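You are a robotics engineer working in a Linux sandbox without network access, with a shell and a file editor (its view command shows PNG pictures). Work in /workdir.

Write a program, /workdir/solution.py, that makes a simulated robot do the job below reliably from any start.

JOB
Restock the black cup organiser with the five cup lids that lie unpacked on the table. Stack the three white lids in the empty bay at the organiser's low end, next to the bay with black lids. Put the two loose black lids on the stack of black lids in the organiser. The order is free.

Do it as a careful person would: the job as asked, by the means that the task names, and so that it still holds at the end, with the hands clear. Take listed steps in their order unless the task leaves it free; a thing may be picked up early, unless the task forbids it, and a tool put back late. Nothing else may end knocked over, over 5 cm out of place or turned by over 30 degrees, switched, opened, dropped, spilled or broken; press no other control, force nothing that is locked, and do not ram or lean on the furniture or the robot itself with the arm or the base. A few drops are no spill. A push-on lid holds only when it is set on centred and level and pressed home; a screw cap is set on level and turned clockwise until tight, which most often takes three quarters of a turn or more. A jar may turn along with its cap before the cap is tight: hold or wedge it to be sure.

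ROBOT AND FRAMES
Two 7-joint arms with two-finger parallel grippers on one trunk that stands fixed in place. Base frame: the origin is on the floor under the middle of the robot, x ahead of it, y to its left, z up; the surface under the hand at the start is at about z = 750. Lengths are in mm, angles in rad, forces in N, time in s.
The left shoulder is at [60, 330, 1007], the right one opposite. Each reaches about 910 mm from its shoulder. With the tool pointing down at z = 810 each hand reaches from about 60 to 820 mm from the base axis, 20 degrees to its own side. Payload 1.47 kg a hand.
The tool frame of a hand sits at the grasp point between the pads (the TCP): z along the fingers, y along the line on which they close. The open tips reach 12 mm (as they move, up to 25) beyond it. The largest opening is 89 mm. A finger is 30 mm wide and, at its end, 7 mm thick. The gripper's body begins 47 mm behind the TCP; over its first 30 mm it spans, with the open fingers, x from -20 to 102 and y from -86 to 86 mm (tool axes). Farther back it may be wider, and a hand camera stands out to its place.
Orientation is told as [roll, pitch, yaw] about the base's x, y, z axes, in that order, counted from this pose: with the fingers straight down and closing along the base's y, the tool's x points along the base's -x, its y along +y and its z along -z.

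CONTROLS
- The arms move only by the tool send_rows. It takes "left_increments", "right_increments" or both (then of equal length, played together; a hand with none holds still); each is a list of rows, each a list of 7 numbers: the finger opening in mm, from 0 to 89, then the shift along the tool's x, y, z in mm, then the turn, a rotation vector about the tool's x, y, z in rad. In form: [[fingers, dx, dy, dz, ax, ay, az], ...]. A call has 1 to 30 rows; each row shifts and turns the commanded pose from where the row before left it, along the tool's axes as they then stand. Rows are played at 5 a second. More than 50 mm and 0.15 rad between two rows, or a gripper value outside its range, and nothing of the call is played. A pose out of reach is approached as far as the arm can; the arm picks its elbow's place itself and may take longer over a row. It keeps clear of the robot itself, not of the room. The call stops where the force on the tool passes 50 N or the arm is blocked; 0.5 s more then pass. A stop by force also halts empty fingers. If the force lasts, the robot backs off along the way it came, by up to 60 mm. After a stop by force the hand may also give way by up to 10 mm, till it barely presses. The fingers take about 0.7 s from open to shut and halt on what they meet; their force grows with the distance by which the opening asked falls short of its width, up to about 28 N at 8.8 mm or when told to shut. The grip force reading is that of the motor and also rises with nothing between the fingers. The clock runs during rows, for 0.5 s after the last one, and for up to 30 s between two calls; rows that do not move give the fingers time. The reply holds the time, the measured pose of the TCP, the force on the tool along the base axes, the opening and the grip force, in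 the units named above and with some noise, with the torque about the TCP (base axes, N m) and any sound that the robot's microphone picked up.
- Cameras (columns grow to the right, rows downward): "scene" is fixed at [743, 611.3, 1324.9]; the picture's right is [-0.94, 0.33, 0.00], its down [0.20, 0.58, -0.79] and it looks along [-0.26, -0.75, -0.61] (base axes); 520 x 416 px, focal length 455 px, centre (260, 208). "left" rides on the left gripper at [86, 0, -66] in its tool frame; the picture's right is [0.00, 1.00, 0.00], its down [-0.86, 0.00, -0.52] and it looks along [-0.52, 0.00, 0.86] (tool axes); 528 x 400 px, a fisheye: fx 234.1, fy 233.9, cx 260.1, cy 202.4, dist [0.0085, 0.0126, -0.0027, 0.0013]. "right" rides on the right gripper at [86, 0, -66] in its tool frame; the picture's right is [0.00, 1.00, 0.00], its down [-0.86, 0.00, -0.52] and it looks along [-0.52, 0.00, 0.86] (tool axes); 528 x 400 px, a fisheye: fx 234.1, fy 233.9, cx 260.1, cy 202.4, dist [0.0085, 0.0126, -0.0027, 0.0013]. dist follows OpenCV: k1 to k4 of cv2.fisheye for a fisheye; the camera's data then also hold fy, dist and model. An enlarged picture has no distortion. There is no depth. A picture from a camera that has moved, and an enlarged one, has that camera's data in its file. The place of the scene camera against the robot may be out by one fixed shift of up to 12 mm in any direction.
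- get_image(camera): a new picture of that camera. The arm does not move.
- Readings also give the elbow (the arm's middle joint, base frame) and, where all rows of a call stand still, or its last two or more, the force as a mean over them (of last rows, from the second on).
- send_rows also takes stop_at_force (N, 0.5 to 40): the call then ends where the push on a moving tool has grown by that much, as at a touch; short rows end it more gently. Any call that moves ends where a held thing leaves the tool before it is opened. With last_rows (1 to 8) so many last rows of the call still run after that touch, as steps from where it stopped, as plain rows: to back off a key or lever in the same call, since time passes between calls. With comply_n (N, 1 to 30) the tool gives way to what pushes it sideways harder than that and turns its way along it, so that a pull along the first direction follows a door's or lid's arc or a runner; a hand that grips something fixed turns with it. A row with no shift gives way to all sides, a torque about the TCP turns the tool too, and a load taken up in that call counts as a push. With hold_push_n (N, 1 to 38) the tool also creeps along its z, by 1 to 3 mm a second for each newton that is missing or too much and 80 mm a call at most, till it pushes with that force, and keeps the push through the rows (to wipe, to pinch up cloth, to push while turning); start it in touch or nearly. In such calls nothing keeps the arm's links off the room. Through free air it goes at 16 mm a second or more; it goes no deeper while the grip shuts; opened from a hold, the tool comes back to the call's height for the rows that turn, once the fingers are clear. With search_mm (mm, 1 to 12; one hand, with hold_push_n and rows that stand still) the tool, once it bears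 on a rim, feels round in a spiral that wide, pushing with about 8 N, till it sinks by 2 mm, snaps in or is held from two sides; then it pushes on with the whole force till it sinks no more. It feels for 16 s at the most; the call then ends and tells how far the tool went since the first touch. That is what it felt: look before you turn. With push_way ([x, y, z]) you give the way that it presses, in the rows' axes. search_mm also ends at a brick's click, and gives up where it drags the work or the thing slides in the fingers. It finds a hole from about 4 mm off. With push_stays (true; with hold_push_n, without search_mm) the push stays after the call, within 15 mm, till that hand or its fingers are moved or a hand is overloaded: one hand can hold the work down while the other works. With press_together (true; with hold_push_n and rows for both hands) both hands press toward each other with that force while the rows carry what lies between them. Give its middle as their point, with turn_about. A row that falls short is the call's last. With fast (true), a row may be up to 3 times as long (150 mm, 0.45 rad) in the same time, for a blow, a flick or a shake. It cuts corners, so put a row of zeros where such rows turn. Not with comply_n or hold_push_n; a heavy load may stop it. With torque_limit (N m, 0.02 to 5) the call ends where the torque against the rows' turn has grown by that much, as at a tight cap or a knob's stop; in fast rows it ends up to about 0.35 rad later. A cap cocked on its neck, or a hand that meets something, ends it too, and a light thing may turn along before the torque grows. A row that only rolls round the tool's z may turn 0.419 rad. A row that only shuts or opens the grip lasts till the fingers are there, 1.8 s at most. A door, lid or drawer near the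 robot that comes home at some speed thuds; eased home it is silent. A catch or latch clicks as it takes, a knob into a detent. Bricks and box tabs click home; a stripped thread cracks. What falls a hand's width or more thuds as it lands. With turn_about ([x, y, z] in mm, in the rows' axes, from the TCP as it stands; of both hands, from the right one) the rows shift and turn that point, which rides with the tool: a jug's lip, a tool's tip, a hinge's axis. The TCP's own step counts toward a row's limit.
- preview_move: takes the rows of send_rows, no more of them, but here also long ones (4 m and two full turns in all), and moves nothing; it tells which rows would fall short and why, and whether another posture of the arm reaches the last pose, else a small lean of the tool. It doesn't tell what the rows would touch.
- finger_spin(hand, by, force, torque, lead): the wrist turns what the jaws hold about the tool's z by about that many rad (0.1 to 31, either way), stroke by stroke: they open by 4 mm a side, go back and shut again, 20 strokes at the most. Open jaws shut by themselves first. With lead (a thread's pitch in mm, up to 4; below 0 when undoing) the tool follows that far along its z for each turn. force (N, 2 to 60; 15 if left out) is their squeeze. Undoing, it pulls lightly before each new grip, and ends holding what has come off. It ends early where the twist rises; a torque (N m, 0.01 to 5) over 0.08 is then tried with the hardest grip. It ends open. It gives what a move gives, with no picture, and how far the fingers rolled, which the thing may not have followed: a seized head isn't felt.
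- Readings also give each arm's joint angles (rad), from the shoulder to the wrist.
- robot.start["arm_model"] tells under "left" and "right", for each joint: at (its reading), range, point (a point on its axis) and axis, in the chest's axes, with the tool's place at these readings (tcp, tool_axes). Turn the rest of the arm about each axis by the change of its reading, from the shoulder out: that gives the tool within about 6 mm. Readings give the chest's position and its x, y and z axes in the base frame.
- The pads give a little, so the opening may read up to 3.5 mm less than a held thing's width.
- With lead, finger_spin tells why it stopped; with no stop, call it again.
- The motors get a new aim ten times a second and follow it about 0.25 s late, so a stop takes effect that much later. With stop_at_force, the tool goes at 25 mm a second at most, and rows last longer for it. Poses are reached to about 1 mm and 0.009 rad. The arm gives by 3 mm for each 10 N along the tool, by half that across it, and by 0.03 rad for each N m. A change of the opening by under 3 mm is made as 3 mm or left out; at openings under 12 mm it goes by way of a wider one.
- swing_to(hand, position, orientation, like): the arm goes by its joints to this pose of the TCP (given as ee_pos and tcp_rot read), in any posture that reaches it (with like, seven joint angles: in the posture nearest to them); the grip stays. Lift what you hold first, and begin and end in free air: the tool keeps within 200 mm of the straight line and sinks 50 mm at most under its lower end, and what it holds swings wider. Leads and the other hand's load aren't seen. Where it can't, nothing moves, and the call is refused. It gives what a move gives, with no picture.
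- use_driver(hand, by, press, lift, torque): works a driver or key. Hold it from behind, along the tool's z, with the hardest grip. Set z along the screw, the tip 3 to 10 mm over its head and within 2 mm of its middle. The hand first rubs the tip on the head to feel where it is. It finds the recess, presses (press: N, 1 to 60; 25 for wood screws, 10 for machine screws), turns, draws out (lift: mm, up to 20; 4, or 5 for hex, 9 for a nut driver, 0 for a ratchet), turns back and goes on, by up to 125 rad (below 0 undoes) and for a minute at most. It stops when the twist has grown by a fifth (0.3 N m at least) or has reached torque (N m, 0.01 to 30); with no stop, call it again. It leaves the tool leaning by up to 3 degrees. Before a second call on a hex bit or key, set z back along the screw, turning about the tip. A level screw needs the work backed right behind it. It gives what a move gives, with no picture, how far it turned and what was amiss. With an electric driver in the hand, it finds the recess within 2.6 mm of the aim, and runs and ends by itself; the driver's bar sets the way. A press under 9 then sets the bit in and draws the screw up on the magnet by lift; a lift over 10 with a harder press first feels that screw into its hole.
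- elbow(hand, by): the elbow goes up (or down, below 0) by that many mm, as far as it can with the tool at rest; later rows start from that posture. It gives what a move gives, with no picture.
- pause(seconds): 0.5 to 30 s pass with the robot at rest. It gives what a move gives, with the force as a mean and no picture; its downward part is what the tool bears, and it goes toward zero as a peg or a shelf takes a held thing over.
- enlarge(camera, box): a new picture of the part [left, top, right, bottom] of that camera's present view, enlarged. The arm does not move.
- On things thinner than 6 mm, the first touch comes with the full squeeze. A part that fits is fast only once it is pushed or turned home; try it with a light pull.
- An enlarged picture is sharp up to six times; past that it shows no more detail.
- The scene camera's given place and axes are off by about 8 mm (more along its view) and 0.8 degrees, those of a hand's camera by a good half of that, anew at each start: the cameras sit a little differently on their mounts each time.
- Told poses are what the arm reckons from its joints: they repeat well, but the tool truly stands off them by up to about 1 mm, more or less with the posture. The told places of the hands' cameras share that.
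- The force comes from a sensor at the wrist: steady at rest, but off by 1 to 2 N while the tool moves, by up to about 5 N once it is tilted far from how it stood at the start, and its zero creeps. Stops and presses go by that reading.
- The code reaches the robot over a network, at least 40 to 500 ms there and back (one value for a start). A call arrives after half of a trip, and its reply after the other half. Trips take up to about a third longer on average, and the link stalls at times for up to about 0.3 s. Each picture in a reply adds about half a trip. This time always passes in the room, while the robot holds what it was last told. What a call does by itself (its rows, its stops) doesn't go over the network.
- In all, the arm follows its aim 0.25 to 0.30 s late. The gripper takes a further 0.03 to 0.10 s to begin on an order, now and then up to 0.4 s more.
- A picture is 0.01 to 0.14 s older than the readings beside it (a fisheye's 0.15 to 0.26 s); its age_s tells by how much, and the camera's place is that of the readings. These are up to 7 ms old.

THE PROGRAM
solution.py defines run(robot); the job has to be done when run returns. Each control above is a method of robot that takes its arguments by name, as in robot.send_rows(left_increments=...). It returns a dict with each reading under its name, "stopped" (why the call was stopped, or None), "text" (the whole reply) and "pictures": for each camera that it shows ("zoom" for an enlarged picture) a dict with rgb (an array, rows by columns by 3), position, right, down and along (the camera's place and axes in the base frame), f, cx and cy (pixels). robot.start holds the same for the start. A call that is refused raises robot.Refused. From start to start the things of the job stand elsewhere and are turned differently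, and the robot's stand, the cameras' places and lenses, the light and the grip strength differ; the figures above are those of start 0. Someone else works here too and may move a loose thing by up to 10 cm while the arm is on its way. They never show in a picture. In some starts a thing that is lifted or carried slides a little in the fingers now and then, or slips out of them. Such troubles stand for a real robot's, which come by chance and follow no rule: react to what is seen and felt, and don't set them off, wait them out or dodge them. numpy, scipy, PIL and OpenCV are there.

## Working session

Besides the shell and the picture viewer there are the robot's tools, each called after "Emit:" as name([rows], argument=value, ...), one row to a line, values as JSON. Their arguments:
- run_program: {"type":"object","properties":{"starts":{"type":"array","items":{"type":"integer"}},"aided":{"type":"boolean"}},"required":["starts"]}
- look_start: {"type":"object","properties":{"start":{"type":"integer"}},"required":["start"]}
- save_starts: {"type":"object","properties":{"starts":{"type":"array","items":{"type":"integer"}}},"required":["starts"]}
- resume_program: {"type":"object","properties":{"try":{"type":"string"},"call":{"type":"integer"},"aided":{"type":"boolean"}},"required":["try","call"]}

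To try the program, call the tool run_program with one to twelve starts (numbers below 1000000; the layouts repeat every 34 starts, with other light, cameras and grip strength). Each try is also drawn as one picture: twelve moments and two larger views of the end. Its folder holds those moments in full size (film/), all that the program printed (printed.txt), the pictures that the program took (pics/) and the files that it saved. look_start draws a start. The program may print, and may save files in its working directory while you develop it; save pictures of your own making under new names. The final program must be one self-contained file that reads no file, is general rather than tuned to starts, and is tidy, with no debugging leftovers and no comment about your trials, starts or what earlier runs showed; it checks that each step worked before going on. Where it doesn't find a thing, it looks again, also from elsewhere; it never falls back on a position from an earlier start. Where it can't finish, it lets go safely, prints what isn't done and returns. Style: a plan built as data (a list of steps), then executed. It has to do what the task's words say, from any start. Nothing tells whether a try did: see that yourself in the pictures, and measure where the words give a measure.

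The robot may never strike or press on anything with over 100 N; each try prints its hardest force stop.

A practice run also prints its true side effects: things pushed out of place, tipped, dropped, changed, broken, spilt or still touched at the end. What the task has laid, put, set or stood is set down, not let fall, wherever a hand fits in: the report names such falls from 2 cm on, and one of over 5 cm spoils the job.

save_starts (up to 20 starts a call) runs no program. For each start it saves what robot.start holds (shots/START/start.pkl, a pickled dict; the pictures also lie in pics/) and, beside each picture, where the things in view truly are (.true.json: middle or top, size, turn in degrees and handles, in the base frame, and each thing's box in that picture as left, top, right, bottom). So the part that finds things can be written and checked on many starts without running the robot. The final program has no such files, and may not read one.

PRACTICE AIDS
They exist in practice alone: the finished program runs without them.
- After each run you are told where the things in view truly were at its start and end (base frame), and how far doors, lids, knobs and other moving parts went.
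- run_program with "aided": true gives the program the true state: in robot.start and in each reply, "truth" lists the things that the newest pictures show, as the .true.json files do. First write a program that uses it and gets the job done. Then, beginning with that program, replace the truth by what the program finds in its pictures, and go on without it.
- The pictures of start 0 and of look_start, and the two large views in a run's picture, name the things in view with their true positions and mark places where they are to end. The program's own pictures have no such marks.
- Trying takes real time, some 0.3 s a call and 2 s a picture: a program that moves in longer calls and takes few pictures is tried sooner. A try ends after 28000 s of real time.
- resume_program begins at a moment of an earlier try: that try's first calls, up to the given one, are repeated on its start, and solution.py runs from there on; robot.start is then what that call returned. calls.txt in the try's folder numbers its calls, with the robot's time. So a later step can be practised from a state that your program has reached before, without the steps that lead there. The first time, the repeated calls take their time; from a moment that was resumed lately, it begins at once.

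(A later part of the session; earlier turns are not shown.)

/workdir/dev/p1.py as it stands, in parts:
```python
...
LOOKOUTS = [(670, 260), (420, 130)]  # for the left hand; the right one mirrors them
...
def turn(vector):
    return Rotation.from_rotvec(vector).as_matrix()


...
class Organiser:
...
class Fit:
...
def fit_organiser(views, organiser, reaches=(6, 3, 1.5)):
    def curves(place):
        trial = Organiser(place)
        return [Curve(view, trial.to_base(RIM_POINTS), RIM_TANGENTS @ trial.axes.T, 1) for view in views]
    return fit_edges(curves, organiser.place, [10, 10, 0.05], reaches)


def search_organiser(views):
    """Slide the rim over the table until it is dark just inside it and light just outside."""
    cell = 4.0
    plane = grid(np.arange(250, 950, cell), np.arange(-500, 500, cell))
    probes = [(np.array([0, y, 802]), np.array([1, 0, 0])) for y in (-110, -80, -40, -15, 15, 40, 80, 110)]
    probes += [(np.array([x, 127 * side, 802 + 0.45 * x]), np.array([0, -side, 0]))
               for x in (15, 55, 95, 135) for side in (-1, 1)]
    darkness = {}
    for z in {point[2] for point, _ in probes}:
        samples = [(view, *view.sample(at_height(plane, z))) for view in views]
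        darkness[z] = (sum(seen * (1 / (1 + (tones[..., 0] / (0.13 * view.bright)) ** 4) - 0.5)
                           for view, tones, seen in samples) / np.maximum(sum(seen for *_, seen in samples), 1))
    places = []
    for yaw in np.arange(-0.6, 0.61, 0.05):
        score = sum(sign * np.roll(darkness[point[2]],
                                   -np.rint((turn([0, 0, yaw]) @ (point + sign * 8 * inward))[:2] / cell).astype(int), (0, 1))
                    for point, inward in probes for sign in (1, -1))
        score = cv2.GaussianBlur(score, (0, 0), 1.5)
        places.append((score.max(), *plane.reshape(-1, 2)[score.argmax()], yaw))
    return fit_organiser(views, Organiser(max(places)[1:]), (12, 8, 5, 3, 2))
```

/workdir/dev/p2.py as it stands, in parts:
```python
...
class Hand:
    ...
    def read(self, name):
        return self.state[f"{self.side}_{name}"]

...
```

```bash
cd /workdir; cat dev/p2.py
```

```text
# ---------------------------------------------------------------- the hands

class Trouble(Exception):
    """Something didn't go as intended."""


@dataclass
class Pose:
    """Where a hand's tip is. `pitch` leans the tool about the fingers' closing line, `tilt` leans all of that."""
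    tip: np.ndarray
    yaw: float
    pitch: float = 0.0
    tilt: tuple = (0.0, 0.0)

    def axes(self):
        return tipped(self.tilt) @ Rotation.from_euler("yz", [-self.pitch, self.yaw]).as_matrix() @ DOWN

    def at(self, z):
        return replace(self, tip=at_height(self.tip, z))

    def moved(self, shift):
        return replace(self, tip=self.tip + shift)

    def toward(self, other, share):
        return Pose(*((1 - share) * np.array(a) + share * np.array(b)
                      for a, b in zip(vars(self).values(), vars(other).values())))


class Hand:
    def __init__(self, robot, side):
        self.robot, self.side, self.sign = robot, side, 1 if side == "left" else -1
        self.state = robot.start
        self.shoulder = np.add(robot.start["chest position"], robot.start["arm_model"][side]["point"][0])
        self.opening, self.pitch = OPEN, 0.0
        self.mount = np.zeros(6)
        self.load = None  # the lid that the fingers were closed on

    def read(self, name):
        return self.state[f"{self.side}_{name}"]

    def frame(self):
        return np.array(self.read("ee_pos")), Rotation.from_euler("xyz", self.read("tcp_rot")).as_matrix() @ DOWN

    def bearing(self, point):
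        return np.arctan2(point[1] - self.shoulder[1], point[0] - self.shoulder[0])

    def here(self):
        """The measured pose; the last joint tells how many whole turns its yaw holds."""
        tcp, tool = self.frame()
        upright = tool @ DOWN @ turn([0.0, self.pitch, 0.0])
        tilt = upright[:2, 2] / np.sinc(np.arccos(min(upright[2, 2], 1.0)) / np.pi)
        yaw = Rotation.from_matrix(tipped(tilt).T @ upright).as_rotvec()[2]
        rough = self.bearing(tcp) + self.sign * (self.read("joint angles")[6] + np.pi)
        return Pose(tcp + TIP * tool[:, 2], rough + (yaw - rough + np.pi) % (2 * np.pi) - np.pi, self.pitch, tilt)

    def yaws(self, point):
        """The yaws that the wrist can take at that point."""
        return self.bearing(point) + self.sign * np.arange(0.35, 6.0, 0.05)

    def reaches(self, pose):
        axis = pose.axes()[:, 2]
        arm = self.shoulder - pose.tip + WRIST_BACK * axis
        return np.hypot(length(np.cross(arm, axis)) - WRIST_OUT, arm @ axis) <= ARM_LENGTH

    def leaning(self, pose):
        """The pose, leant back toward the shoulder as far as it takes to reach it."""
        back = -heading(self.bearing(pose.tip))
        while not self.reaches(pose) and length(pose.tilt) < 0.8:
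            pose = replace(pose, tilt=pose.tilt + 0.004 * back)
        return pose

    def rows_to(self, goal, step):
        start, goal = self.here(), self.leaning(goal)
        count = 1 + int(max(length(goal.tip - start.tip) / step, abs(goal.yaw - start.yaw) / 0.12))
        while True:
            rows, (tcp, tool) = [], self.frame()
            for share in np.arange(1, count + 1) / count:
                pose = self.leaning(start.toward(goal, share))
                axes = pose.axes()
                place = pose.tip - TIP * axes[:, 2]
                rows.append([self.opening, *(place - tcp) @ tool, *Rotation.from_matrix(tool.T @ axes).as_rotvec()])
                tcp, tool = place, axes
            if all(length(row[1:4]) < 49 and length(row[4:]) < 0.148 for row in rows):
                return rows
            count += 1 + count // 5

    def play(self, rows, **options):
        """Play rows; True if they ended at the touch that was asked for."""
        for first in range(0, len(rows), 30):
            self.state = self.robot.send_rows(**{f"{self.side}_increments": rows[first:first + 30]}, **options)
            reason = self.state["stopped"]
            if reason and options and "as was asked" in reason:
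                return True
            if reason:
                raise Trouble(f"the {self.side} arm was stopped: {reason}")
        return False

    def rest(self, count):
        return [[self.opening, 0, 0, 0, 0, 0, 0]] * count

    def move(self, goal, step=40.0):
        rows = self.rows_to(goal, step)
        self.pitch = goal.pitch
        self.play(rows + self.rest(1))
        if length(self.here().tip - goal.tip) > 10:
            raise Trouble(f"the {self.side} arm fell short of {goal.tip.round()}")

    def settle(self, goal):
        """Move, then take out what is left of the error."""
        for _ in range(4):
            self.move(goal, 25.0)
            if length(self.here().tip - goal.tip) < 0.6 and length(self.here().tilt - self.leaning(goal).tilt) < 0.008:
                return

    def feel(self, goal, step):
        """Move slowly until something is touched; gives how much of the way was left."""
        self.play(self.rows_to(goal, step) + self.rest(1), stop_at_force=2.5)
        return length(self.here().tip - goal.tip)

    def twist(self):
        """How far the upper arm has rolled; the further, the nearer the shoulder comes to its stops."""
        return abs(self.read("joint angles")[2])

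    def untwist(self):
        """Take the posture with the elbow on top; the tool has to be in free air."""
        pose = self.here()
        bearing = self.bearing(pose.tip)
        like = [-self.sign * bearing, 0.0, 0.0, 2.0, 0.0, 1.2, self.sign * (pose.yaw - bearing) - np.pi]
        self.state = self.robot.swing_to(hand=self.side, position=self.read("ee_pos"),
                                         orientation=self.read("tcp_rot"), like=like)

    def set_fingers(self, opening):
        self.opening = opening
        self.play(self.rest(3))

    def grips(self):
        return self.read("finger_force") > 1.5

    def look(self):
        picture = self.robot.get_image(camera=self.side)["pictures"][self.side]
        return View(picture, *self.frame(), self.read("opening"), self.mount)


# ---------------------------------------------------------------- choosing grips

def hand_points():
    """Points on the outside of a hand that has just let go, from its tip in the tool's axes."""
    lines = [[(width * x, y * (LOOSE / 2 + out), -height) for width, out, height in edge]
             for edge in FINGER_EDGES for x in (-1, 0, 1) for y in (-1, 1)]
    points = [part for line in lines for part in (line, along_path(line, 4.0)[0])]
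    for near, far, width, low, high in BODY_BOXES:
        loop = along_path([(near, width), (far, width), (far, -width), (near, -width), (near, width)], 8.0)[0]
        points += [at_height(loop, -height) for height in np.linspace(low, high, 3)]
    return np.concatenate(points)


HAND_POINTS = hand_points()
PITCHES = np.arange(0, 0.36, 0.035)


def grip_height(pitch):
    """Where the fingertips take a lid: on its crown, with their lower corners just clear of the skirt."""
    return max(10.3, 7.6 + FINGER_HALF_WIDTH * np.sin(pitch))


def grip_pose(lid, yaw, pitch):
    return Pose(lid.foot + lid.up() * grip_height(pitch), yaw, pitch, lid.tilt)


def room(pose, organiser, lids):
    """The least distance of a hand in that pose from the organiser and the lids; none if it meets the table."""
    points = pose.tip + HAND_POINTS @ pose.axes().T
    gaps = [organiser.clearance(points) if points[:, 2].min() > TABLE + 5 else 0.0]
    for lid in lids:
        height = points[:, 2] - lid.foot[2]
        radius = np.interp(height, [5, LID_HEIGHT], [LID_RADIUS, 40])
        gaps.append(np.maximum(length(points[:, :2] - lid.foot[:2]) - radius, height - LID_HEIGHT).min())
    return min(gaps)


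def grips_on(lid, hands, pitches):
    """Every grip on the lid that one of the hands can reach."""
    for hand in hands:
        if hand.sign * lid.foot[1] > -220:
            for pose in (grip_pose(lid, yaw, pitch) for pitch in pitches for yaw in hand.yaws(lid.foot)):
                if hand.reaches(pose) and hand.reaches(pose.moved([0, 0, 15])):
                    yield hand, pose


# ---------------------------------------------------------------- the job

class Restocker:
    def __init__(self, robot):
        self.hands = {side: Hand(robot, side) for side in ("left", "right")}
        self.organiser = None
        self.lids = []  # the loose lids, as last seen
        self.tops = {}  # by colour: the top lid in its bay, as last seen
        self.stock = {"white": 0}  # by colour: how many lids its bay held at first
        self.counts = {"white": 0}  # by colour: how many it held when it was last found in order
        self.checked = set()  # the colours whose stacks were found in order since a lid was last lifted
        self.shunned = []  # grips whose way was blocked

    # Moving about

    def park(self, hand):
        parking = Pose(np.array([PARKING[0], hand.sign * PARKING[1], LOOKOUT_Z]), hand.sign * 1.1)
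        if length(hand.here().tip - parking.tip) > 20:
            self.route(hand, parking, CRUISE_Z)
        if hand.twist() > 0.5:
            hand.untwist()

    def park_both(self):
        for hand in self.hands.values():
            self.park(hand)

    def travel(self, hand, goal, height=CRUISE_Z):
        """Go to the goal by way of the free room in front of the organiser; the other hand makes way first."""
        for other in self.hands.values():
            if other is not hand or (hand.load is None and hand.twist() > 1.1):
                self.park(other)
        self.route(hand, goal, height)

    def route(self, hand, goal, height):
        start = replace(hand.here(), tilt=(0.0, 0.0))
        start, end = (pose.at(max(pose.tip[2], height)) for pose in (start, goal))
        way = [start, end, goal]
        if self.organiser is None:
            way[0] = start.at(max(start.tip[2], LOOKOUT_Z))
        elif min(start.tip[2], end.tip[2]) < LOOKOUT_Z - 5:
            way[1:1] = [replace(pose, tip=self.organiser.in_front(pose.tip)) for pose in (start, end)]
        for pose in way:
            here = hand.here()
            if length(pose.tip - here.tip) > 3 or abs(pose.yaw - here.yaw) + abs(pose.pitch - here.pitch) > 0.02:
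                hand.move(pose)

    # Looking

    def look_from(self, hand, lookout):
        tip = np.array([lookout[0], hand.sign * lookout[1], LOOKOUT_Z])
        self.travel(hand, Pose(tip, hand.bearing(tip) + hand.sign * 0.5))
        return hand.look()

    def note_lids(self, view):
        """Add what the view shows to the loose lids; gives those that it shows."""
        seen = [lid for lid in sight_lids(view) if not self.organiser.covers(lid.foot)]
        self.lids = seen + [old for old in self.lids if all(length((old.foot - lid.foot)[:2]) > 50 for lid in seen)]
        return seen

    def forget(self, lid):
        self.lids = [other for other in self.lids if length((other.foot - lid.foot)[:2]) > 50]

    def missing(self, colour):
        """How many lids of that colour are still to be put away."""
        return max(0, WANTED[colour] + self.stock.get(colour, 0) - self.counts.get(colour, 0))

    def loose(self, colour):
        """The likeliest loose lids of that colour, no more than are still to be put away."""
        lids = sorted((lid for lid in self.lids if lid.colour == colour), key=lambda lid: -lid.match)
        return lids[:self.missing(colour)]

    def accounted(self, colour):
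        return len(self.loose(colour)) == self.missing(colour)

    def survey(self, colour, lookouts):
        """Look over the table until all lids of that colour that are still to be put away are known; True if so."""
        for hand in sorted(self.hands.values(), key=lambda hand: abs(hand.here().tip[1])):
            for lookout in lookouts:
                if not self.accounted(colour):
                    self.note_lids(self.look_from(hand, lookout))
        return self.accounted(colour)

    def find_organiser(self, hand):
        views = []
        for lookout in LOOKOUTS + MORE_LOOKOUTS:
            views.append(self.look_from(hand, lookout))
            fit = search_organiser(views)
            if len(views) >= len(LOOKOUTS) and fit.match > 0.4:
                self.organiser, self.tops, self.checked = Organiser(fit.values), {}, set()
                return views
        raise Trouble("the organiser was not found")

    def track_organiser(self, hand, views):
        fit = fit_organiser(views, self.organiser)
        if fit.match < 0.5:
            self.find_organiser(hand)
            raise Trouble("the organiser was not where it had been")
        self.organiser = Organiser(fit.values)

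    def calibrate(self, side):
        """Find the organiser and the lids, and measure the hand's camera by viewing a white lid from many sides."""
        hand = self.hands[side]
        views = self.find_organiser(hand)
        for view in views:
            self.note_lids(view)
        if not self.loose("white") and not self.survey("white", LOOKOUTS + MORE_LOOKOUTS):
            raise Trouble("no white lid was in sight")
        lid = min(self.loose("white"), key=lambda lid: length(lid.foot[:2] - [470, hand.sign * 60]))
        for x, y, z, yaw in ((0, 0, 850, 0.7), (0, 0, 850, 2.0), (0, 0, 850, 3.3), (-50, 90, 850, 3.3),
                             (-110, 0, 850, 3.3), (-50, -90, 850, 3.3), (0, 0, 950, 3.3)):
            tip = self.organiser.in_front(at_height(lid.foot[:2] + [x, y], z))
            self.travel(hand, Pose(tip, hand.bearing(lid.foot) + hand.sign * yaw))
            views.append(hand.look())
        mount, misses = fit_mount(views)
        if (misses < 0.8).sum() < 8:
            raise Trouble(f"the {side} camera's views don't agree")
        hand.mount = mount
        self.track_organiser(hand, views)
        for view in views:
            self.note_lids(view)

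    # Working at a bay

    def next_seat(self, colour):
        """Where the next lid of that colour is to lie; the brim stands in for a stack not yet counted."""
        place = self.tops[colour].foot if colour in self.tops else self.organiser.to_base([*BAYS[colour], 0.0])
        z = BAY_FLOOR + NEST_PITCH * self.counts[colour] if colour in self.counts else NOTCHES[colour][2]
        return Lid(colour, at_height(place, z))

    def placing_grip(self, colour):
        """The hand and pose that leave most room for the fingers in the bay, with little lean."""
        options = [(hand, pose) for hand, pose in grips_on(self.next_seat(colour), self.hands.values(), PITCHES)
                   if np.cos(pose.yaw - self.organiser.place[2]) > 0.35]
        if not options:
            raise Trouble(f"the {colour} lids' bay is out of reach")
        return max(options, key=lambda grip: min(room(grip[1], self.organiser, []), 8.0) - 4 * grip[1].pitch)

    def view_bay(self, hand, pose, colour, places):
        """Pictures of a bay from places of the tip, given from the front wall's middle in the organiser's axes."""
        poses = [replace(pose, tip=self.organiser.to_base([x, BAYS[colour][1] + y, z])) for x, y, z in places]
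        self.travel(hand, poses[0])
        views = []
        for pose in poses:
            hand.opening = LOOSE
            hand.move(pose)
            views.append(hand.look())
        self.track_organiser(hand, views)
        return views

    def touch(self, hand, pose, lid, shift=None):
        """Put the shut fingers on a lid in a bay, and slide it if asked; gives the height of its foot."""
        above = LID_FACE + SHUT_REACH * np.cos(pose.pitch) + FINGER_HALF_WIDTH * np.sin(pose.pitch)
        pose = replace(pose, tip=lid.foot + [0, 0, above])
        hand.opening = SHUT
        hand.move(pose.at(CRUISE_Z + 10))
        hand.move(pose.moved([0, 0, 12]), 20.0)
        hand.feel(pose.moved([0, 0, -10]), 1.5)
        pose = pose.at(hand.here().tip[2])
        if shift is not None:
            hand.move(pose.moved([0, 0, -0.8]))
            hand.move(pose.moved([*shift, -0.8]), 3.0)
        hand.move(hand.here().at(CRUISE_Z), 20.0)
        return pose.tip[2] - above

    def inspect(self, colour):
        """Find the top lid in a bay by sight and count the stack by touch; True if it is in order."""
        hand, pose = self.placing_grip(colour)
        aside = 60 * heading(pose.yaw - self.organiser.place[2])
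        views = self.view_bay(hand, pose, colour, [(56, 0, max(835, pose.tip[2] + 60)), (56 + aside[0], aside[1], 895)])
        top = top_in_bay(views, self.organiser, colour)
        if top.match < 0.35 or length(top.tilt) > 0.2:
            return self.counts.get(colour) == 0
        layers = 1 + (self.touch(hand, pose, top) - BAY_FLOOR) / NEST_PITCH
        count = round(layers)
        if colour in self.counts and (abs(layers - count) > 0.35 or count > self.counts[colour] + 1):
            return False
        top = Lid(colour, at_height(top.foot, BAY_FLOOR + NEST_PITCH * (count - 1)))
        self.tops[colour] = top = fit_lid(views, top, "bay", (6, FIXED, FIXED))
        self.counts[colour] = count
        self.stock.setdefault(colour, count)
        shift = (self.organiser.to_base([*BAYS[colour], 0.0]) - top.foot)[:2]
        if self.missing(colour) and length(shift) > 5 and room(self.placing_grip(colour)[1], self.organiser, []) < 2.5:
            self.touch(hand, pose, top, shift)
            raise Trouble(f"the {colour} stack had to be moved off the wall")
        return True

    def sweep_in(self, hand, colour):
        """Push a lid that rests on the front wall into the bay, with shut fingers through the notch."""
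        end = Pose(self.organiser.to_base(np.add(NOTCHES[colour], [7 - FINGER_HALF_WIDTH, 0, SHUT_REACH + 6])),
                   self.organiser.place[2])
        start = end.moved(-55 * self.organiser.axes[:, 0])
        self.travel(hand, start.at(CRUISE_Z))
        hand.opening = SHUT
        hand.move(start, 15.0)
        hand.feel(end, 4.0)
        hand.move(start)

    def rescue(self, colour, perched):
        """Put right a lid that has come to rest on the bay's front wall or, if `perched`, askew on the stack."""
        hand, pose = self.placing_grip(colour)
        views = self.view_bay(hand, pose, colour, [(-60, 0, 870), (-10, 60, 880), (-10, -60, 880), (56, 0, 870)])
        lid = lid_on_wall(views, self.organiser, colour)
        if lid.match < 0.4 and perched and colour in self.counts:
            lid = top_in_bay(views, self.organiser, colour)
        if lid.match < 0.4:
            return False
        self.checked.clear()
        grip, depth = self.picking_grip(lid, self.hands.values(), PITCHES), self.organiser.to_local(lid.foot)[0]
        if grip is not None:
            hand, pose = grip
            self.shunned.append(pose)
            self.travel(hand, pose.at(CRUISE_Z + 20).moved(at_height(40 * lid.up(), 0.0)))
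            hand.opening = OPEN
            hand.move(pose.moved(40 * lid.up()), 20.0)
            self.grasp(hand, lid, pose, CRUISE_Z)
            self.set_aside(hand)
        elif depth > 46:
            self.touch(hand, pose, lid, (self.next_seat(colour).foot - lid.foot)[:2])
        elif depth > 0:
            self.sweep_in(hand, colour)
        else:
            raise Trouble(f"no hand gets at the {colour} lid that leans on the organiser")
        return True

    # Handling a lid

    def picking_grip(self, lid, hands, pitches, liked_yaw=None):
        """The hand and pose that take the lid clear of all else, or None."""
        others = [other for other in self.lids if 50 < length((other.foot - lid.foot)[:2]) < 200]

        def merit(grip):
            hand, pose = grip
            turning = pose.yaw - (hand.bearing(lid.foot) + hand.sign if liked_yaw is None else liked_yaw)
            lean = np.arccos(min(1.0, -pose.axes()[2, 2]))
            return min(room(pose, self.organiser, others), 15.0) - 25 * max(pose.pitch, lean) - abs(turning)

        options = [(hand, pose) for hand, pose in grips_on(lid, hands, pitches)
                   if not any(length(pose.tip - bad.tip) < 8 and abs(np.sin(pose.yaw - bad.yaw)) < 0.5
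                              for bad in self.shunned) and room(pose, self.organiser, others) > 2.5]
        return max(options, key=merit, default=None)

    def centre_over(self, hand, lid, pose):
        """Hover over the lid and measure it again; gives it and the grip on it."""
        self.travel(hand, pose.at(HOVER_Z))
        view = hand.look()
        self.forget(lid)
        seen = [other for other in self.note_lids(view) if other.colour == lid.colour]
        found = min(seen, key=lambda other: length(other.foot - lid.foot), default=None)
        if found is None or length((found.foot - lid.foot)[:2]) > 15:
            raise Trouble(f"the {lid.colour} lid is not where it was")
        found = fit_lid([view], replace(found, foot=at_height(found.foot, TABLE)), "table", (10, FIXED, FIXED))
        return found, grip_pose(found, pose.yaw, pose.pitch)

    def pick(self, hand, lid, pose):
        """Take a lid from the table, after a last look from close by."""
        hand.opening = OPEN
        lid, pose = self.centre_over(hand, lid, pose)
        hand.move(pose.moved([0, 0, 15]), 25.0)
        close_up = fit_lid([hand.look()], lid, "table", (10, 3, 0.05))
        if close_up.match < 0.3 or length((close_up.foot - lid.foot)[:2]) > 5:
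            raise Trouble(f"the {lid.colour} lid has moved")
        self.grasp(hand, lid, pose, CARRY_Z)

    def grasp(self, hand, lid, pose, height):
        """Put the open fingers round the lid's crown, close them gently and lift it to that height."""
        hand.settle(pose.moved(15 * lid.up()))
        if hand.feel(pose, 2.5) > 2.5:
            self.shunned.append(pose)
            hand.move(pose.moved(30 * lid.up()), 15.0)
            raise Trouble("the fingers met something beside the lid")
        for squeeze in (0, 3):
            hand.set_fingers(GRIP - 0.9 * (grip_height(pose.pitch) - grip_height(0)) - squeeze)
            if hand.read("finger_force") > 3:
                self.forget(lid)
                self.checked.clear()
                hand.load = lid
                hand.move(pose.at(height), 15.0)
                return
        raise Trouble("the fingers closed on nothing")

    def check_load(self, hand):
        """See how the lid sits in the fingers; gives its foot from the tip."""
        view, pose = hand.look(), hand.here()
        axes, due = tipped(pose.tilt), np.array([0, 0, -grip_height(pose.pitch)])
        lid = fit_lid([view], Lid(hand.load.colour, pose.tip + axes @ due, pose.tilt), "air", (4, 2, 0.1))
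        offset = (lid.foot - pose.tip) @ axes
        if not hand.grips() or lid.match < 0.3:
            raise Trouble("the lid is not in the fingers as it should be")
        if length((offset - due)[:2]) > 4 or length(lid.tilt - pose.tilt) > 0.08:
            raise Trouble("the lid has shifted in the fingers")
        return (offset + due) / 2  # the picture and the grip's aim are about equally good

    def lower(self, hand, pose, early):
        """Lower the lid until it rests, which it may do at most `early` above the pose, and let go."""
        if hand.feel(pose.moved([0, 0, 13]), 4.0) < 2.5:
            hand.settle(pose.moved([0, 0, 13]))
            hand.feel(pose.moved([0, 0, -5]), 1.5)
        if hand.here().tip[2] > pose.tip[2] + early:
            raise Trouble("the lid met something on its way down")
        hand.set_fingers(LOOSE)
        hand.load = None
        hand.move(pose.moved([0, 0, 40]), 12.0)

    def set_aside(self, hand):
        """Set the held lid down on a free spot in front of the organiser, where either hand gets at it."""
        spots = self.organiser.to_base(at_height(grid(np.arange(-120, -330, -20), np.arange(-120, 121, 20)), TABLE))
        liked = np.array([500, 0, TABLE])
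        spot = max(spots.reshape(-1, 3), key=lambda spot: min([130, *(length(spot - lid.foot) for lid in self.lids)])
                   - 0.05 * length(spot - liked))
        lid = Lid(hand.load.colour, spot, match=1.0)
        yaws = hand.yaws(spot)
        pose = grip_pose(lid, np.clip(hand.here().yaw, yaws.min(), yaws.max()), hand.pitch)
        self.travel(hand, pose.at(CARRY_Z), CARRY_Z)
        self.lower(hand, pose, 25.0)
        self.lids.append(lid)
        return lid

    def stow(self, hand, pose):
        """Carry the held lid over the front wall into its bay and set it down there."""
        seat = self.next_seat(hand.load.colour).foot
        z = max(WALL_TOP, seat[2] - NEST_PITCH + LID_HEIGHT) + 10 + grip_height(pose.pitch)
        self.travel(hand, replace(pose, tip=self.organiser.in_front(at_height(seat, z))), CARRY_Z)
        pose = replace(pose, tip=seat - self.check_load(hand))
        hand.move(pose.at(z), 48.0)
        self.lower(hand, pose, 8.0)

    def fetch(self, colour):
        """Put one loose lid on its stack; if the hand that works there can't take it, by way of a free spot."""
        if not self.loose(colour):
            raise Trouble(f"no loose {colour} lid was found")
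        hand, placing = self.placing_grip(colour)
        lid = min(self.loose(colour), key=lambda lid: length(lid.foot - self.organiser.in_front(placing.tip)))
        lid = Lid(colour, at_height(lid.foot, TABLE))
        grip = self.picking_grip(lid, [hand], [placing.pitch], placing.yaw)
        if grip is None:
            grip = self.picking_grip(lid, self.hands.values(), np.arange(0, 0.56, 0.05))
            if grip is None:
                self.shunned.clear()
                raise Trouble(f"no hand gets at the {colour} lid at {lid.foot[:2].round()}")
            self.pick(grip[0], lid, grip[1])
            lid = self.set_aside(grip[0])
            grip = self.picking_grip(lid, [hand], [placing.pitch], placing.yaw)
            if grip is None:
                raise Trouble(f"there is no room to take the {colour} lid")
        self.pick(hand, lid, grip[1])
        self.stow(hand, placing)

    def stack(self, colour):
        """Put the loose lids of that colour away, and see the stack grow with each."""
        for _ in range(2 * WANTED[colour] + 2):
            if colour not in self.checked and not self.inspect(colour):
                if not self.rescue(colour, perched=True):
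                    raise Trouble(f"the {colour} stack is not in order")
                continue
            self.checked.add(colour)
            if not self.missing(colour):
                return
            if self.survey(colour, LOOKOUTS) or not self.rescue(colour, perched=False):
                self.survey(colour, MORE_LOOKOUTS)
                self.fetch(colour)
        raise Trouble(f"the {colour} stack doesn't grow")

    def recover(self):
        """Get the hands empty after trouble."""
        for hand in self.hands.values():
            if hand.load is not None and hand.grips():
                if self.organiser.covers(hand.here().tip):
                    hand.move(hand.here().at(CRUISE_Z), 12.0)
                self.set_aside(hand)
            hand.load = None
            if SHUT < hand.opening < LOOSE:
                hand.set_fingers(LOOSE)


@dataclass
class Step:
    name: str
    action: object
    arguments: tuple = ()
    attempts: int = 4
    vital: bool = False  # the steps after it can't do without it


PLAN = [
    Step("bring the arms into their working posture", Restocker.park_both, vital=True),
    Step("measure the right camera", Restocker.calibrate, ("right",), vital=True),
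    Step("measure the left camera", Restocker.calibrate, ("left",), vital=True),
    Step("stack the white lids", Restocker.stack, ("white",), attempts=25),
    Step("stack the black lids", Restocker.stack, ("black",), attempts=25),
    Step("check the white stack again", Restocker.stack, ("white",)),
]
LAST_STEP = Step("take the hands away", Restocker.park_both)


def attempt(robot, job, step):
    """Do a step, starting over with empty hands after each trouble; True if it worked."""
    for _ in range(step.attempts):
        try:
            job.recover()
            step.action(job, *step.arguments)
            return True
        except (Trouble, robot.Refused) as trouble:
            print(f"{step.name}: {trouble}")
    return False


def run(robot):
    job, undone = Restocker(robot), []
    for step in PLAN:
        if any(failed.vital for failed in undone) or not attempt(robot, job, step):
            undone.append(step)
    if not attempt(robot, job, LAST_STEP):
        undone.append(LAST_STEP)
    print("Not done: " + "; ".join(step.name for step in undone) if undone else "All five lids are stacked.")
```

```bash
cd /workdir/dev; cat build.sh; echo ------; cat shim.py; echo ------; cat known.py; echo ------; cat x3.py; echo ------; cat x2.py; echo -----; cat h.py; echo ----; cat t19.py; ls ../runs
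```

```text
#!/bin/bash
cd /workdir/dev; cat p1.py p2.py > sol.py; cat sol.py "$@" > ../solution.py; python -m py_compile ../solution.py && wc -l ../solution.py; rm -rf ../__pycache__
------


# ======== development shim
import pickle, traceback, time as _time
np.set_printoptions(precision=1, suppress=True, linewidth=200)
_LOG, _TXT, _S = [], [], {'truth': None, 'clock': 0, 'tag': '', 'calls': 0, 'fit': Lid('white', np.zeros(3))}
def _say(*a): _TXT.append('%4.0f #%d ' % (_S['clock'], _S['calls']) + ' '.join(('%.2f' % x) if isinstance(x, float) else str(x) for x in a))
def _true(p):
    T = [t for t in (_S['truth'] or []) if t['name'] == 'cup lid']
    if not T: return np.full(3, np.nan), -1
    t = min(T, key=lambda t: length(np.array(t['centre']) - [0, 0, 8.5] - p)); return np.array(t['centre']) - [0, 0, 8.5], t['tilt']
class _Proxy:
    def __init__(s, r): s.r = r; s.start = r.start; s.Refused = r.Refused
    def get_image(s, camera):
        x = s.r.get_image(camera=camera); _S['truth'] = x.get('truth'); _S['calls'] += 1; return x
    def swing_to(s, **k):
        x = s.r.swing_to(**k); _S['clock'] = x['clock']; _S['calls'] += 1; _say('   swing', k['hand'], np.array(x[k['hand'] + '_joint angles'])); return x
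    def send_rows(s, **k):
        x = s.r.send_rows(**k); _S['clock'] = x['clock']; _S['calls'] += 1
        extra = [l for l in x['text'].split('\n') if not l.startswith(('left', 'right', 'chest', 'clock', 'truth', 'stopped'))]
        h = 'left' if 'left_increments' in k else 'right'
        extra += [l for l in x['text'].split('\n') if 'out of reach' in l]
        _S['jmax'] = np.maximum(_S.get('jmax', 0), np.abs(x[h + '_joint angles']))
        if (x['stopped'] and not (_S['tag'] == 'touch' and 'as was asked' in x['stopped'])) or extra: _say('   stop', h, x[h + '_ee_pos'], x[h + '_contact_force'], ('touch' if 'as was asked' in (x['stopped'] or '') else (x['stopped'] or '')[15:75]), str(extra)[:200] if extra else '')
        return x
def _wrap(cls, name, after=None, before=None):
    f = getattr(cls, name)
    def g(*a, **k):
        old = _S['tag']
        if cls is Restocker: _S['tag'] = name
        if before: before(*a)
        try: r = f(*a, **k)
        except Trouble as e:
            if not getattr(e, 'said', 0): _say('TROUBLE in', name, e); e.said = 1
            raise
        finally: _S['tag'] = old
        if after: after(r, *a)
        return r
    setattr(cls, name, g)
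    for st in PLAN:
        if st.action is f: st.action = g
def _look(v, h): _LOG.append(dict(tag=_S['tag'], side=h.side, pic=v.picture, truth=_S['truth'], mount=h.mount, call=_S['calls'], pitch=h.pitch, state={k: x for k, x in h.state.items() if k.startswith(h.side)}))
_wrap(Hand, 'look', _look)
_wrap(Hand, 'set_fingers', lambda r, h, o: _say('   fingers', float(o), h.read('opening'), h.read('finger_force'), 'tip', h.here().tip, 'closeup', float(_S['fit'].match), _S['fit'].foot - h.here().tip) if 0 < o < 85 else None)
_wrap(Restocker, 'calibrate', lambda r, j, s: _say('cal', s, j.hands[s].mount * [57, 57, 57, 1, 1, 1], 'org', j.organiser.place * [1, 1, 57], [(l.colour[0], l.foot.round().astype(int).tolist(), round(float(l.match), 2)) for l in j.lids]))
_wrap(Restocker, 'centre_over', lambda r, j, h, l, p: _say('  centre i%d' % (len(_LOG) - 1), 'step', (r[0].foot - l.foot)[:2], 'err', (r[0].foot - _true(r[0].foot)[0])[:2], float(r[0].match)))
_wrap(Restocker, 'pick', before=lambda j, h, l, p: _say('pick', h.side, l.colour, l.foot, 'yaw', float(p.yaw), 'pitch', float(p.pitch), 'room', float(room(p, j.organiser, []))))
def _load(r, j, h):
    p = h.here(); t, tilt = _true(p.tip); _say('  load i%d' % (len(_LOG) - 1), (_S['fit'].foot - p.tip) @ tipped(p.tilt), 'true', (t - p.tip) @ tipped(p.tilt), 'tilt', tilt, 'fit', (np.array(_S['fit'].tilt) - p.tilt) * 57, float(_S['fit'].match), 'lean', p.tilt * 57, h.read('opening'), h.read('finger_force'))
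_wrap(Restocker, 'check_load', _load)
_fit_lid = fit_lid
def fit_lid(*a, **k):
    _S['fit'] = _fit_lid(*a, **k); return _S['fit']
def _insp(r, j, c):
    t = j.tops.get(c)
    _say('inspect i%d' % (len(_LOG) - 1), c, 'org', j.organiser.place * [1, 1, 57], r, 'n', j.counts.get(c), *((t.foot, np.array(t.tilt) * 57, float(t.match), 'err', t.foot - _true(t.foot)[0], 'tilt', _true(t.foot)[1]) if t else ('empty',)))
_wrap(Restocker, 'inspect', _insp)
_wrap(Restocker, 'lower', before=lambda j, h, p, e: _say('  lower', h.side, p.tip, 'yaw', float(p.yaw), 'pitch', float(p.pitch), 'room', float(room(p, j.organiser, []))))
def _sv0(j, c, lo): _S['n0'] = len(_LOG)
_wrap(Restocker, 'survey', lambda r, j, c, lo: _say('survey', r, len(_LOG) - _S['n0'], [(l.colour[0], l.foot.round().astype(int).tolist(), round(float(l.match), 2)) for l in j.lids]) if len(_LOG) > _S['n0'] else None, _sv0)
_wrap(Restocker, 'touch', lambda r, j, h, p, l, *a: _say('  touch %.1f' % r, 'seen %.1f' % l.foot[2], 'true', _true(l.foot)[0][2], 'tilt', np.array(l.tilt) * 57, float(l.match), 'pitch', float(p.pitch), *a))
_wrap(Restocker, 'rescue', lambda r, j, c: _say('rescue', c, r))
_wrap(Restocker, 'sweep_in', lambda r, j, h, c: _say('  swept'))
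_wrap(Restocker, 'grasp', before=lambda j, h, l, p, z: _say('  grasp stray', h.side, 'yaw', float(p.yaw), 'pitch', float(p.pitch), 'room', float(room(p, j.organiser, []))) if z > 820 else None)
_lid_on_wall = lid_on_wall
def lid_on_wall(v, o, c):
    l = _lid_on_wall(v, o, c); c = l.foot + 8.5 * l.up() - [0, 0, 8.5]; _say('  wall i%d' % (len(_LOG) - 1), o.to_local(l.foot), np.array(l.tilt) * 57, float(l.match), 'err', c - _true(c)[0], _true(c)[1]); return l
for _n in ('stack', 'recover'): _wrap(Restocker, _n)
_run = run
def run(robot):
    t0 = _time.time()
    try: _run(_Proxy(robot))
    except Exception: _say(traceback.format_exc()); print(traceback.format_exc()[-250:])
    finally:
        _say('end; real', _time.time() - t0, 'jmax', _S.get('jmax'))
        pickle.dump(_LOG, open('log.pkl', 'wb')); open('log.txt', 'w').write('\n'.join(_TXT) + '\n')
------

KNOWN = {0: {'key': [436, 155, 990], 'x': -20, 'org': [690.0, -42.0, 0], 'lids': [[596.0, 163.0], [475.0, -3.0], [509.0, -183.0], [542.0, -333.0], [787.0, 195.0]], 'mounts': {'left': [0.00157, 0.00376, 0.00177, -2.60176, 1.61185, -0.03842], 'right': [-0.00203, 0.00669, 0.00569, -2.28864, 0.73451, -4.10324]}}, 2: {'key': [391, 246, 1079], 'x': -35, 'org': [590.0, 58.0, 0], 'lids': [[516.0, 266.0], [420.0, 100.0], [465.0, -62.0], [536.0, -203.0], [666.0, 365.0]], 'mounts': {'left': [-0.00557, 0.00709, 0.0035, 0.60882, 4.25169, -7.72902], 'right': [-0.00609, 0.00424, 0.00605, -1.19919, 3.84646, 2.31465]}}, 4: {'key': [415, 204, 1052], 'x': -5, 'org': [590.0, 58.0, 0], 'lids': [[445.0, 261.0], [340.0, 78.0], [372.0, -77.0], [584.0, -226.0], [607.0, 274.0]], 'mounts': {'left': [-0.00016, 0.00163, -0.00337, 1.94885, 0.02888, 2.41783], 'right': [-0.0025, 0.00879, 0.01004, 0.11937, -0.19779, 10.60677]}}, 5: {'key': [418, 275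, 1078], 'x': 10, 'org': [590.0, 8.0, 0], 'lids': [[528.0, 217.0], [321.0, 114.0], [318.0, -75.0], [463.0, -205.0], [658.0, 294.0]], 'mounts': {'left': [-0.01283, 0.00768, 0.00139, 3.58131, -4.61633, 4.99966], 'right': [0.00403, -0.00462, -0.00452, 4.19169, 0.17381, -3.42566]}}, 8: {'key': [460, 272, 1020], 'x': 25, 'org': [640.0, 8.0, 0], 'lids': [[503.0, 206.0], [431.0, 51.0], [380.0, -79.0], [513.0, -134.0], [779.0, 204.0]], 'mounts': {'left': [0.00439, 0.00482, -0.00145, 1.18624, 2.00675, -11.35785], 'right': [-0.00526, 0.00269, 0.00897, 0.4076, 0.73038, 5.74171]}}, 23: {'key': [488, 217, 999], 'x': 38, 'org': [590.0, 8.0, 0], 'lids': [[421.0, 228.0], [337.0, 69.0], [340.0, -74.0], [452.0, -230.0], [696.0, 230.0]], 'mounts': {'left': [0.00289, 0.00412, 0.00018, 2.42369, 2.40481, -0.32226], 'right': [0.00452, -0.00582, 0.00551, -3.23628, 3.0621, 10.57682]}}}
------

def _prepare(job):
    robot = job.hands['left'].robot
    K = KNOWN[{80.9: 0, 82.5: 2, 85.8: 4, 72.9: 5, 81.8: 8, 89.1: 23}[min((80.9, 82.5, 85.8, 72.9, 81.8, 89.1), key=lambda t: abs(t - robot.start['clock']))]]
    job.organiser = Organiser(K['org'])
    for s, h in job.hands.items(): h.mount = np.array(K['mounts'][s])
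    job.stock['black'] = job.counts['black'] = 6
def _fix(job, colour):
    ok = job.inspect(colour)
    job.rescue(colour, perched=not ok)
    job.inspect(colour)
PLAN[:] = [Step('prep', _prepare), Step('w', _fix, ('white',), 2), Step('b', _fix, ('black',), 2)]
------

def _stage(robot):
    K = min(KNOWN.values(), key=lambda k: length(np.subtract(k['key'], robot.start['left_ee_pos'])))
    job = Restocker(robot); job.park_both(); job.organiser = Organiser(K['org'])
    for s, h in job.hands.items(): h.mount = np.array(K['mounts'][s])
    for colour, side, xy, z in (('white', 'left', K['lids'][1], 818.), ('black', 'right', K['lids'][3], 820.)):
        h = job.hands[side]; foot = at_height(xy, TABLE)
        for k in range(6):
            p = grip_pose(Lid(colour, foot), 0.5 * h.sign, 0.1); h.opening = OPEN
            job.travel(h, p.at(835)); h.move(p.moved([0, 0, 15])); h.look(); t = _true(foot)[0]
            if length((t - foot)[:2]) > 2: foot = at_height(t, TABLE); continue
            h.settle(p.moved([0, 0, 15])); h.feel(p, 2.5); h.set_fingers(80)
            try:
                h.move(p.at(z)); h.move(replace(p, tip=job.organiser.to_base([-80, BAYS[colour][1], z])))
                h.move(replace(p, tip=job.organiser.to_base([K['x'], BAYS[colour][1], z])))
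            except Trouble:
                h.set_fingers(OPEN); h.move(h.here().at(900)); h.look(); foot = at_height(_true(h.here().at(750).tip)[0], TABLE); continue
            h.set_fingers(OPEN); h.play(h.rest(5)); break
        h.move(h.here().at(895)); h.look(); t, tilt = _true(h.here().at(780).tip)
        print(colour, K['x'], 'centre', job.organiser.to_local(t + [0, 0, 8.5]), 'tilt', tilt)
        for x, y, zz in ((-60, 0, 870), (-10, 60 * h.sign, 880), (-10, -60 * h.sign, 880), (56, 0, 860)):
            h.move(replace(p, tip=job.organiser.to_base([x, BAYS[colour][1] + y, zz]))); h.look()
    job.park_both()
_run = _stage
-----
import pickle,time,numpy as np,cv2
from scipy.spatial.transform import Rotation
import importlib,os
S=importlib.import_module(os.environ.get('SOL','sol'))
np.set_printoptions(precision=1,suppress=True,linewidth=220)
def from_log(l,m=np.zeros(6)):
    h=l['side'];st=l['state']
    tcp=np.array(st[h+'_ee_pos']);R=Rotation.from_euler('xyz',st[h+'_tcp_rot']).as_matrix()@S.DOWN
    v=S.View(l['pic'],tcp,R,st[h+'_opening'],m); v.tcp=tcp; v.tool=R; return v
def load(run): return pickle.load(open(f'/workdir/runs/{run}/log.pkl','rb'))
RUNS=['008_start1','008_start2','008_start4','008_start5','008_start8','008_start23']
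def overlay(v,curves,centre,half=100,scale=3,curves2=()):
    px=v.project(np.array(centre,float)); x0,y0=int(px[0])-half,int(px[1])-half
    im=cv2.copyMakeBorder(v.picture['rgb'],300,300,300,300,0)[y0+300:y0+300+2*half,x0+300:x0+300+2*half,::-1]
    im=cv2.resize(im,None,fx=scale,fy=scale,interpolation=cv2.INTER_CUBIC).astype(np.float32)
    im=(255*np.clip(im/np.percentile(im,99.5),0,1)**.8).astype(np.uint8)
    for cs,col in ((curves,(0,0,255)),(curves2,(0,255,0))):
      for c in cs:
        P=v.project(c.points)[np.broadcast_to(c.used,len(c.points))&v.sample(c.points[None])[1][0]][::2]
        for p in P: cv2.circle(im,tuple(((p-[x0,y0]+.5)*scale-.5).round().astype(int).tolist()),1,col,-1)
    return im
def tile(ims,cols,out):
    ims=list(ims)
    while len(ims)%cols: ims.append(np.zeros_like(ims[0]))
    cv2.imwrite(out,np.vstack([np.hstack(ims[i:i+cols]) for i in range(0,len(ims),cols)]))
----
from h import *
exec(open('known.py').read())
KNOWN[1]=dict(org=[640,58,0])
def ev(V,org):
    f=S.fit_organiser(V,S.Organiser(org)); w=[S.fit_organiser(V,S.Organiser(np.add(org,d))) for d in ([25,0,0],[0,25,0],[-40,30,0],[0,60,0])]
    return '%.2f/%.2f %s [%s]'%(f.match,f.seen,(f.values-org)*[1,1,57],' '.join('%.2f'%x.match for x in w))
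for run,st in (('019_start0',0),('013_start0',0),('013_start1',1)):
    L=load(run); i=0; n=0
    while i<len(L):
        j=i
        while j<len(L) and L[j]['tag']==L[i]['tag'] and L[j]['side']==L[i]['side']: j+=1
        if L[i]['tag'] in('inspect','rescue'):
            k=2 if L[i]['tag']=='inspect' else 4
            n+=1
            if n<9 and (run[:3]=='019' or n%2): print(run,i,L[i]['tag'],L[i]['side'],ev([from_log(l,l['mount']) for l in L[i:i+k]],KNOWN[st]['org']))
            if run[:3]=='019' and j>i+k and n<6:
                V=[from_log(l,l['mount']) for l in L[i+k:j]]
                for m in range(1,len(V)+1):
                    f=S.search_organiser(V[:m]); print('     search',m,f.values*[1,1,57],'%.2f'%f.match)
        i=j
for st,run in ((2,'018_start2'),(4,'018_start4'),(5,'018_start5'),(8,'018_start8'),(23,'018_start23')):
    L=load(run)
    for side in ('left','right'): print(run,side,ev([from_log(l,l['mount']) for l in L if l['side']==side][-4:],KNOWN[st]['org']))
003_start0
004_start0
005_start9
006_start9
007_start0
007_start14
008_start1
008_start2
008_start23
008_start4
008_start5
008_start8
009_start1
010_start1
011_start1
012_start1
013_start0
013_start1
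014_start1
015_start1
016_start0
016_start2
016_start23
016_start4
016_start5
016_start8
017_start0
018_start2
018_start23
018_start4
018_start5
018_start8
019_start0
```

```bash
cd /workdir/dev; python - <<'E'
import re
s=open('p1.py').read()
old=s[s.index("    places = []\n    for yaw in np.arange(-0.6"):]
new='''    places = []
    for yaw in np.arange(-0.6, 0.61, 0.05):
        score = sum(sign * np.roll(darkness[point[2]],
                                   -np.rint((turn([0, 0, yaw]) @ (point + sign * 8 * inward))[:2] / cell).astype(int), (0, 1))
                    for point, inward in probes for sign in (1, -1))
        score = cv2.GaussianBlur(score, (0, 0), 1.5)
        peaks = score == maximum_filter(score, 5)
        places += [(value, x, y, yaw) for value, (x, y) in zip(score[peaks], plane[peaks]) if value > 0]
    fits = [fit_organiser(views, Organiser(place[1:]), (12, 8, 5, 3, 2)) for place in sorted(places)[-8:]]
    return max(fits, key=lambda fit: fit.match, default=Fit(np.zeros(3), 0.0, 0.0))
'''
s=s.replace(old,new); open('p1.py','w').write(s)
s=open('p2.py').read()
s=s.replace("len(views) >= len(LOOKOUTS) and fit.match > 0.4:","len(views) >= len(LOOKOUTS) and fit.match > 0.5:").replace("        if fit.match < 0.5:\n            self.find_organiser","        if fit.match < 0.42:\n            self.find_organiser")
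open('p2.py','w').write(s)
E
./build.sh shim.py known.py x3.py; time python t19.py
```

```text
1118 ../solution.py
019_start0 0 inspect left 0.57/0.41 [-0.9  0.1 -0. ] [0.30 0.20 0.17 0.18]
019_start0 2 rescue left 0.46/0.78 [-0.2  0.7  0. ] [0.19 0.14 0.12 0.17]
     search 1 [713.1 -44.9  -0.2] 0.60
     search 2 [691.4 -41.    0.2] 0.70
     search 3 [692.  -41.2   0.2] 0.66
019_start0 9 inspect left 0.51/0.41 [-0.9  0.7  0. ] [0.31 0.19 0.19 0.15]
     search 1 [713.5 -45.2  -0.1] 0.57
     search 2 [690.9 -40.9  -0. ] 0.69
     search 3 [691.4 -41.1   0.1] 0.64
019_start0 14 inspect right 0.60/0.49 [ 0.4  0.5 -0.2] [0.34 0.12 0.14 0.12]
019_start0 16 rescue right 0.46/0.66 [ 0.8  0.6 -0.4] [0.17 0.11 0.10 0.13]
     search 1 [635.5 -69.9  -2.7] 0.43
     search 2 [715.7 -39.4  -0.3] 0.39
     search 3 [716.3 -39.4  -0. ] 0.40
     search 4 [693.9 -41.2   0. ] 0.57
     search 5 [694.6 -41.   -0.2] 0.55
     search 6 [693.9 -41.1   0. ] 0.57
019_start0 26 inspect right 0.62/0.49 [ 0.3  0.7 -0.1] [0.33 0.11 0.15 0.11]
019_start0 28 rescue right 0.45/0.67 [ 1.7  0.8 -0.7] [0.16 0.11 0.09 0.13]
013_start0 18 inspect left 0.87/0.41 [-0.5  0.6  0. ] [0.20 0.40 0.13 0.15]
013_start0 25 inspect left 0.81/0.41 [-0.3  0.5  0.1] [0.24 0.34 0.15 0.18]
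013_start0 37 inspect left 0.88/0.42 [-1.2  0.4 -0.1] [0.29 0.37 0.16 0.16]
013_start0 45 inspect right 0.86/0.51 [ 0.7  0.3 -0.1] [0.28 0.21 0.09 0.19]
013_start1 18 inspect left 0.83/0.45 [0.5 0.9 0.2] [0.32 0.38 0.16 0.20]
013_start1 30 inspect left 0.70/0.45 [0.2 1.3 0.2] [0.32 0.32 0.15 0.14]
013_start1 42 inspect left 0.80/0.49 [0.9 0.5 0.3] [0.30 0.35 0.14 0.18]
013_start1 50 inspect right 0.92/0.46 [ 0.6 -0.4 -0.1] [0.27 0.20 0.07 0.15]
018_start2 left 0.94/0.74 [-0.3 -1.6 -0.1] [0.18 0.30 0.12 0.11]
018_start2 right 0.76/0.74 [-0.4 -0.4  0. ] [0.14 0.17 0.10 0.10]
018_start4 left 0.62/0.72 [ 0.4 -1.1 -0.2] [0.19 0.23 0.20 0.14]
018_start4 right 0.49/0.72 [ 0.3 -0.5 -0.2] [0.13 0.15 0.09 0.13]
018_start5 left 0.82/0.70 [ 0.4 -0.4  0.1] [0.11 0.26 0.11 0.11]
018_start5 right 0.67/0.75 [ 0.1  0.4 -0.2] [0.13 0.24 0.11 0.10]
018_start8 left 0.72/0.74 [ 1.  -0.8  0.2] [0.16 0.26 0.12 0.12]
018_start8 right 0.73/0.72 [-0.2 -0.5 -0.1] [0.14 0.26 0.13 0.13]
018_start23 left 0.70/0.72 [ 0.4 -0.1  0. ] [0.15 0.28 0.11 0.09]
018_start23 right 0.80/0.69 [ 0.   0.1 -0.2] [0.13 0.30 0.12 0.10]
real	0m11.839s
user	0m11.298s
sys	0m0.476s
```

Emit:
resume_program(try="017_start0", call=59, aided=true)

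```text
start 0: the program ran to its end; ended at 255 s after 102 calls; force stops 0; side effects: none; picture: runs/020_start0/film.png
truly, at the start (base frame, mm): cup lid middle [596.0, 163.0, 758.0], turned 48.0 degrees; front left organiser bay top [746.0, 13.0, 753.0], turned -90.0 degrees; cup lid middle [475.0, -3.0, 758.0], turned -137.0 degrees; cup lid middle [509.0, -183.0, 758.0], turned 70.0 degrees; cup lid middle [542.0, -333.0, 758.0], turned 96.0 degrees; cup lid middle [787.0, 195.0, 758.0], turned -80.0 degrees; cup lid middle [746.0, -113.0, 785.0], turned 30.0 degrees; cup lid middle [746.0, -113.0, 791.0], turned 120.0 degrees; plastic bag middle [530.0, 348.0, 765.0]; wooden tray middle [528.0, 336.0, 758.0], turned -90.0 degrees; paper cup middle [926.0, -113.0, 923.0], turned 112.0 degrees; paper cup middle [926.0, -113.0, 907.0], turned 157.0 degrees; paper cup middle [926.0, -113.0, 892.0], turned -158.0 degrees; cup organiser middle [835.0, -42.0, 818.0], turned -90.0 degrees; paper cup middle [926.0, -8.0, 907.0], turned 67.0 degrees; paper cup middle [926.0, -8.0, 892.0], turned 112.0 degrees
truly, at the end (base frame, mm): cup lid middle [596.0, 163.0, 758.0], turned 48.0 degrees; front left organiser bay top [746.0, 13.0, 753.0], turned -90.0 degrees; cup lid middle [509.0, -2.0, 758.0], turned -147.0 degrees; cup lid middle [509.0, -183.0, 758.0], turned 70.0 degrees; cup lid middle [390.0, 58.0, 758.0], turned 103.0 degrees; front right organiser bay top [746.0, -113.0, 753.0], turned -90.0 degrees; cup lid middle [787.0, 195.0, 758.0], turned -80.0 degrees; cup lid middle [746.0, -113.0, 761.0], turned 30.0 degrees; cup lid middle [746.0, -113.0, 767.0], turned 120.0 degrees; cup lid middle [746.0, -113.0, 773.0],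 turned -150.0 degrees; cup lid middle [746.0, -113.0, 779.0], turned -60.0 degrees; cup lid middle [746.0, -113.0, 785.0], turned 30.0 degrees; cup lid middle [746.0, -113.0, 791.0], turned 120.0 degrees; plastic bag middle [530.0, 348.0, 765.0]; wooden tray middle [528.0, 336.0, 758.0], turned -90.0 degrees
All five lids are stacked.
```

```bash
cd /workdir/runs; cat 020_start0/log.txt
```

```text
  92 #7 inspect i1 white org [689.1 -41.5  -0. ] True n 0 empty
 103 #18   wall i5 [-10.6  56.6 789.3] [-54.5   0.5] 0.69 err [-1.5  0.5  1.2] 55
 122 #23   grasp stray right yaw -2.79 pitch 0.35 room 14.57
 130 #29    fingers 77.80 81.70 9.40 tip [667.7  15.4 796.5] closeup 0.19 [ 33.   37.7 -13.8]
 136 #32   lower right [509.1  -1.6 762.7] yaw -2.79 pitch 0.35 room 46.87
 143 #36    stop right [514.0, 0.3, 778.0] [0.2, -0.6, 0.6] touch 
 146 #38 rescue white True
 154 #41    swing right [-0.4 -0.1  0.   2.  -0.   1.2 -2.5]
 163 #48 inspect i7 white org [689.1 -41.6  -0. ] True n 0 empty
 185 #60   touch 783.5 seen 780.6 true 782.50 tilt [-0.8  3.8] 0.80 pitch 0.04
 185 #60 inspect i9 black org [690.3 -41.3  -0.1] True n 6 [ 746.5 -112.2  783. ] [0. 0.] 0.55 err [0.5 0.8 0.5] tilt 0
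 194 #71   wall i13 [-11.1 -63.5 787.1] [-54.2   0.6] 0.55 err [ 0.4 -0.2 -1. ] 55
 210 #75   grasp stray right yaw -2.50 pitch 0.35 room 15.25
 215 #78    fingers 77.80 81.30 7.20 tip [ 668.8 -104.   796.1] closeup 0.25 [28.6 16.  -4.8]
 221 #81   lower right [390.7  58.7 762.7] yaw -2.50 pitch 0.35 room 172.30
 230 #87    stop right [394.6, 61.7, 776.8] [0.6, 0.0, 0.6] touch 
 233 #89 rescue black True
 250 #100   touch 783.5 seen 780.2 true 782.50 tilt [-0.2  3.5] 0.75 pitch 0.07
 250 #100 inspect i15 black org [690.1 -41.7  -0.1] True n 6 [ 747.1 -112.3  783. ] [ 0. -0.] 0.51 err [1.1 0.7 0.5] tilt 0
 255 #102 end; real 376.32 jmax [1.9 1.2 1.8 2.1 1.3 1.7 2.5]
```

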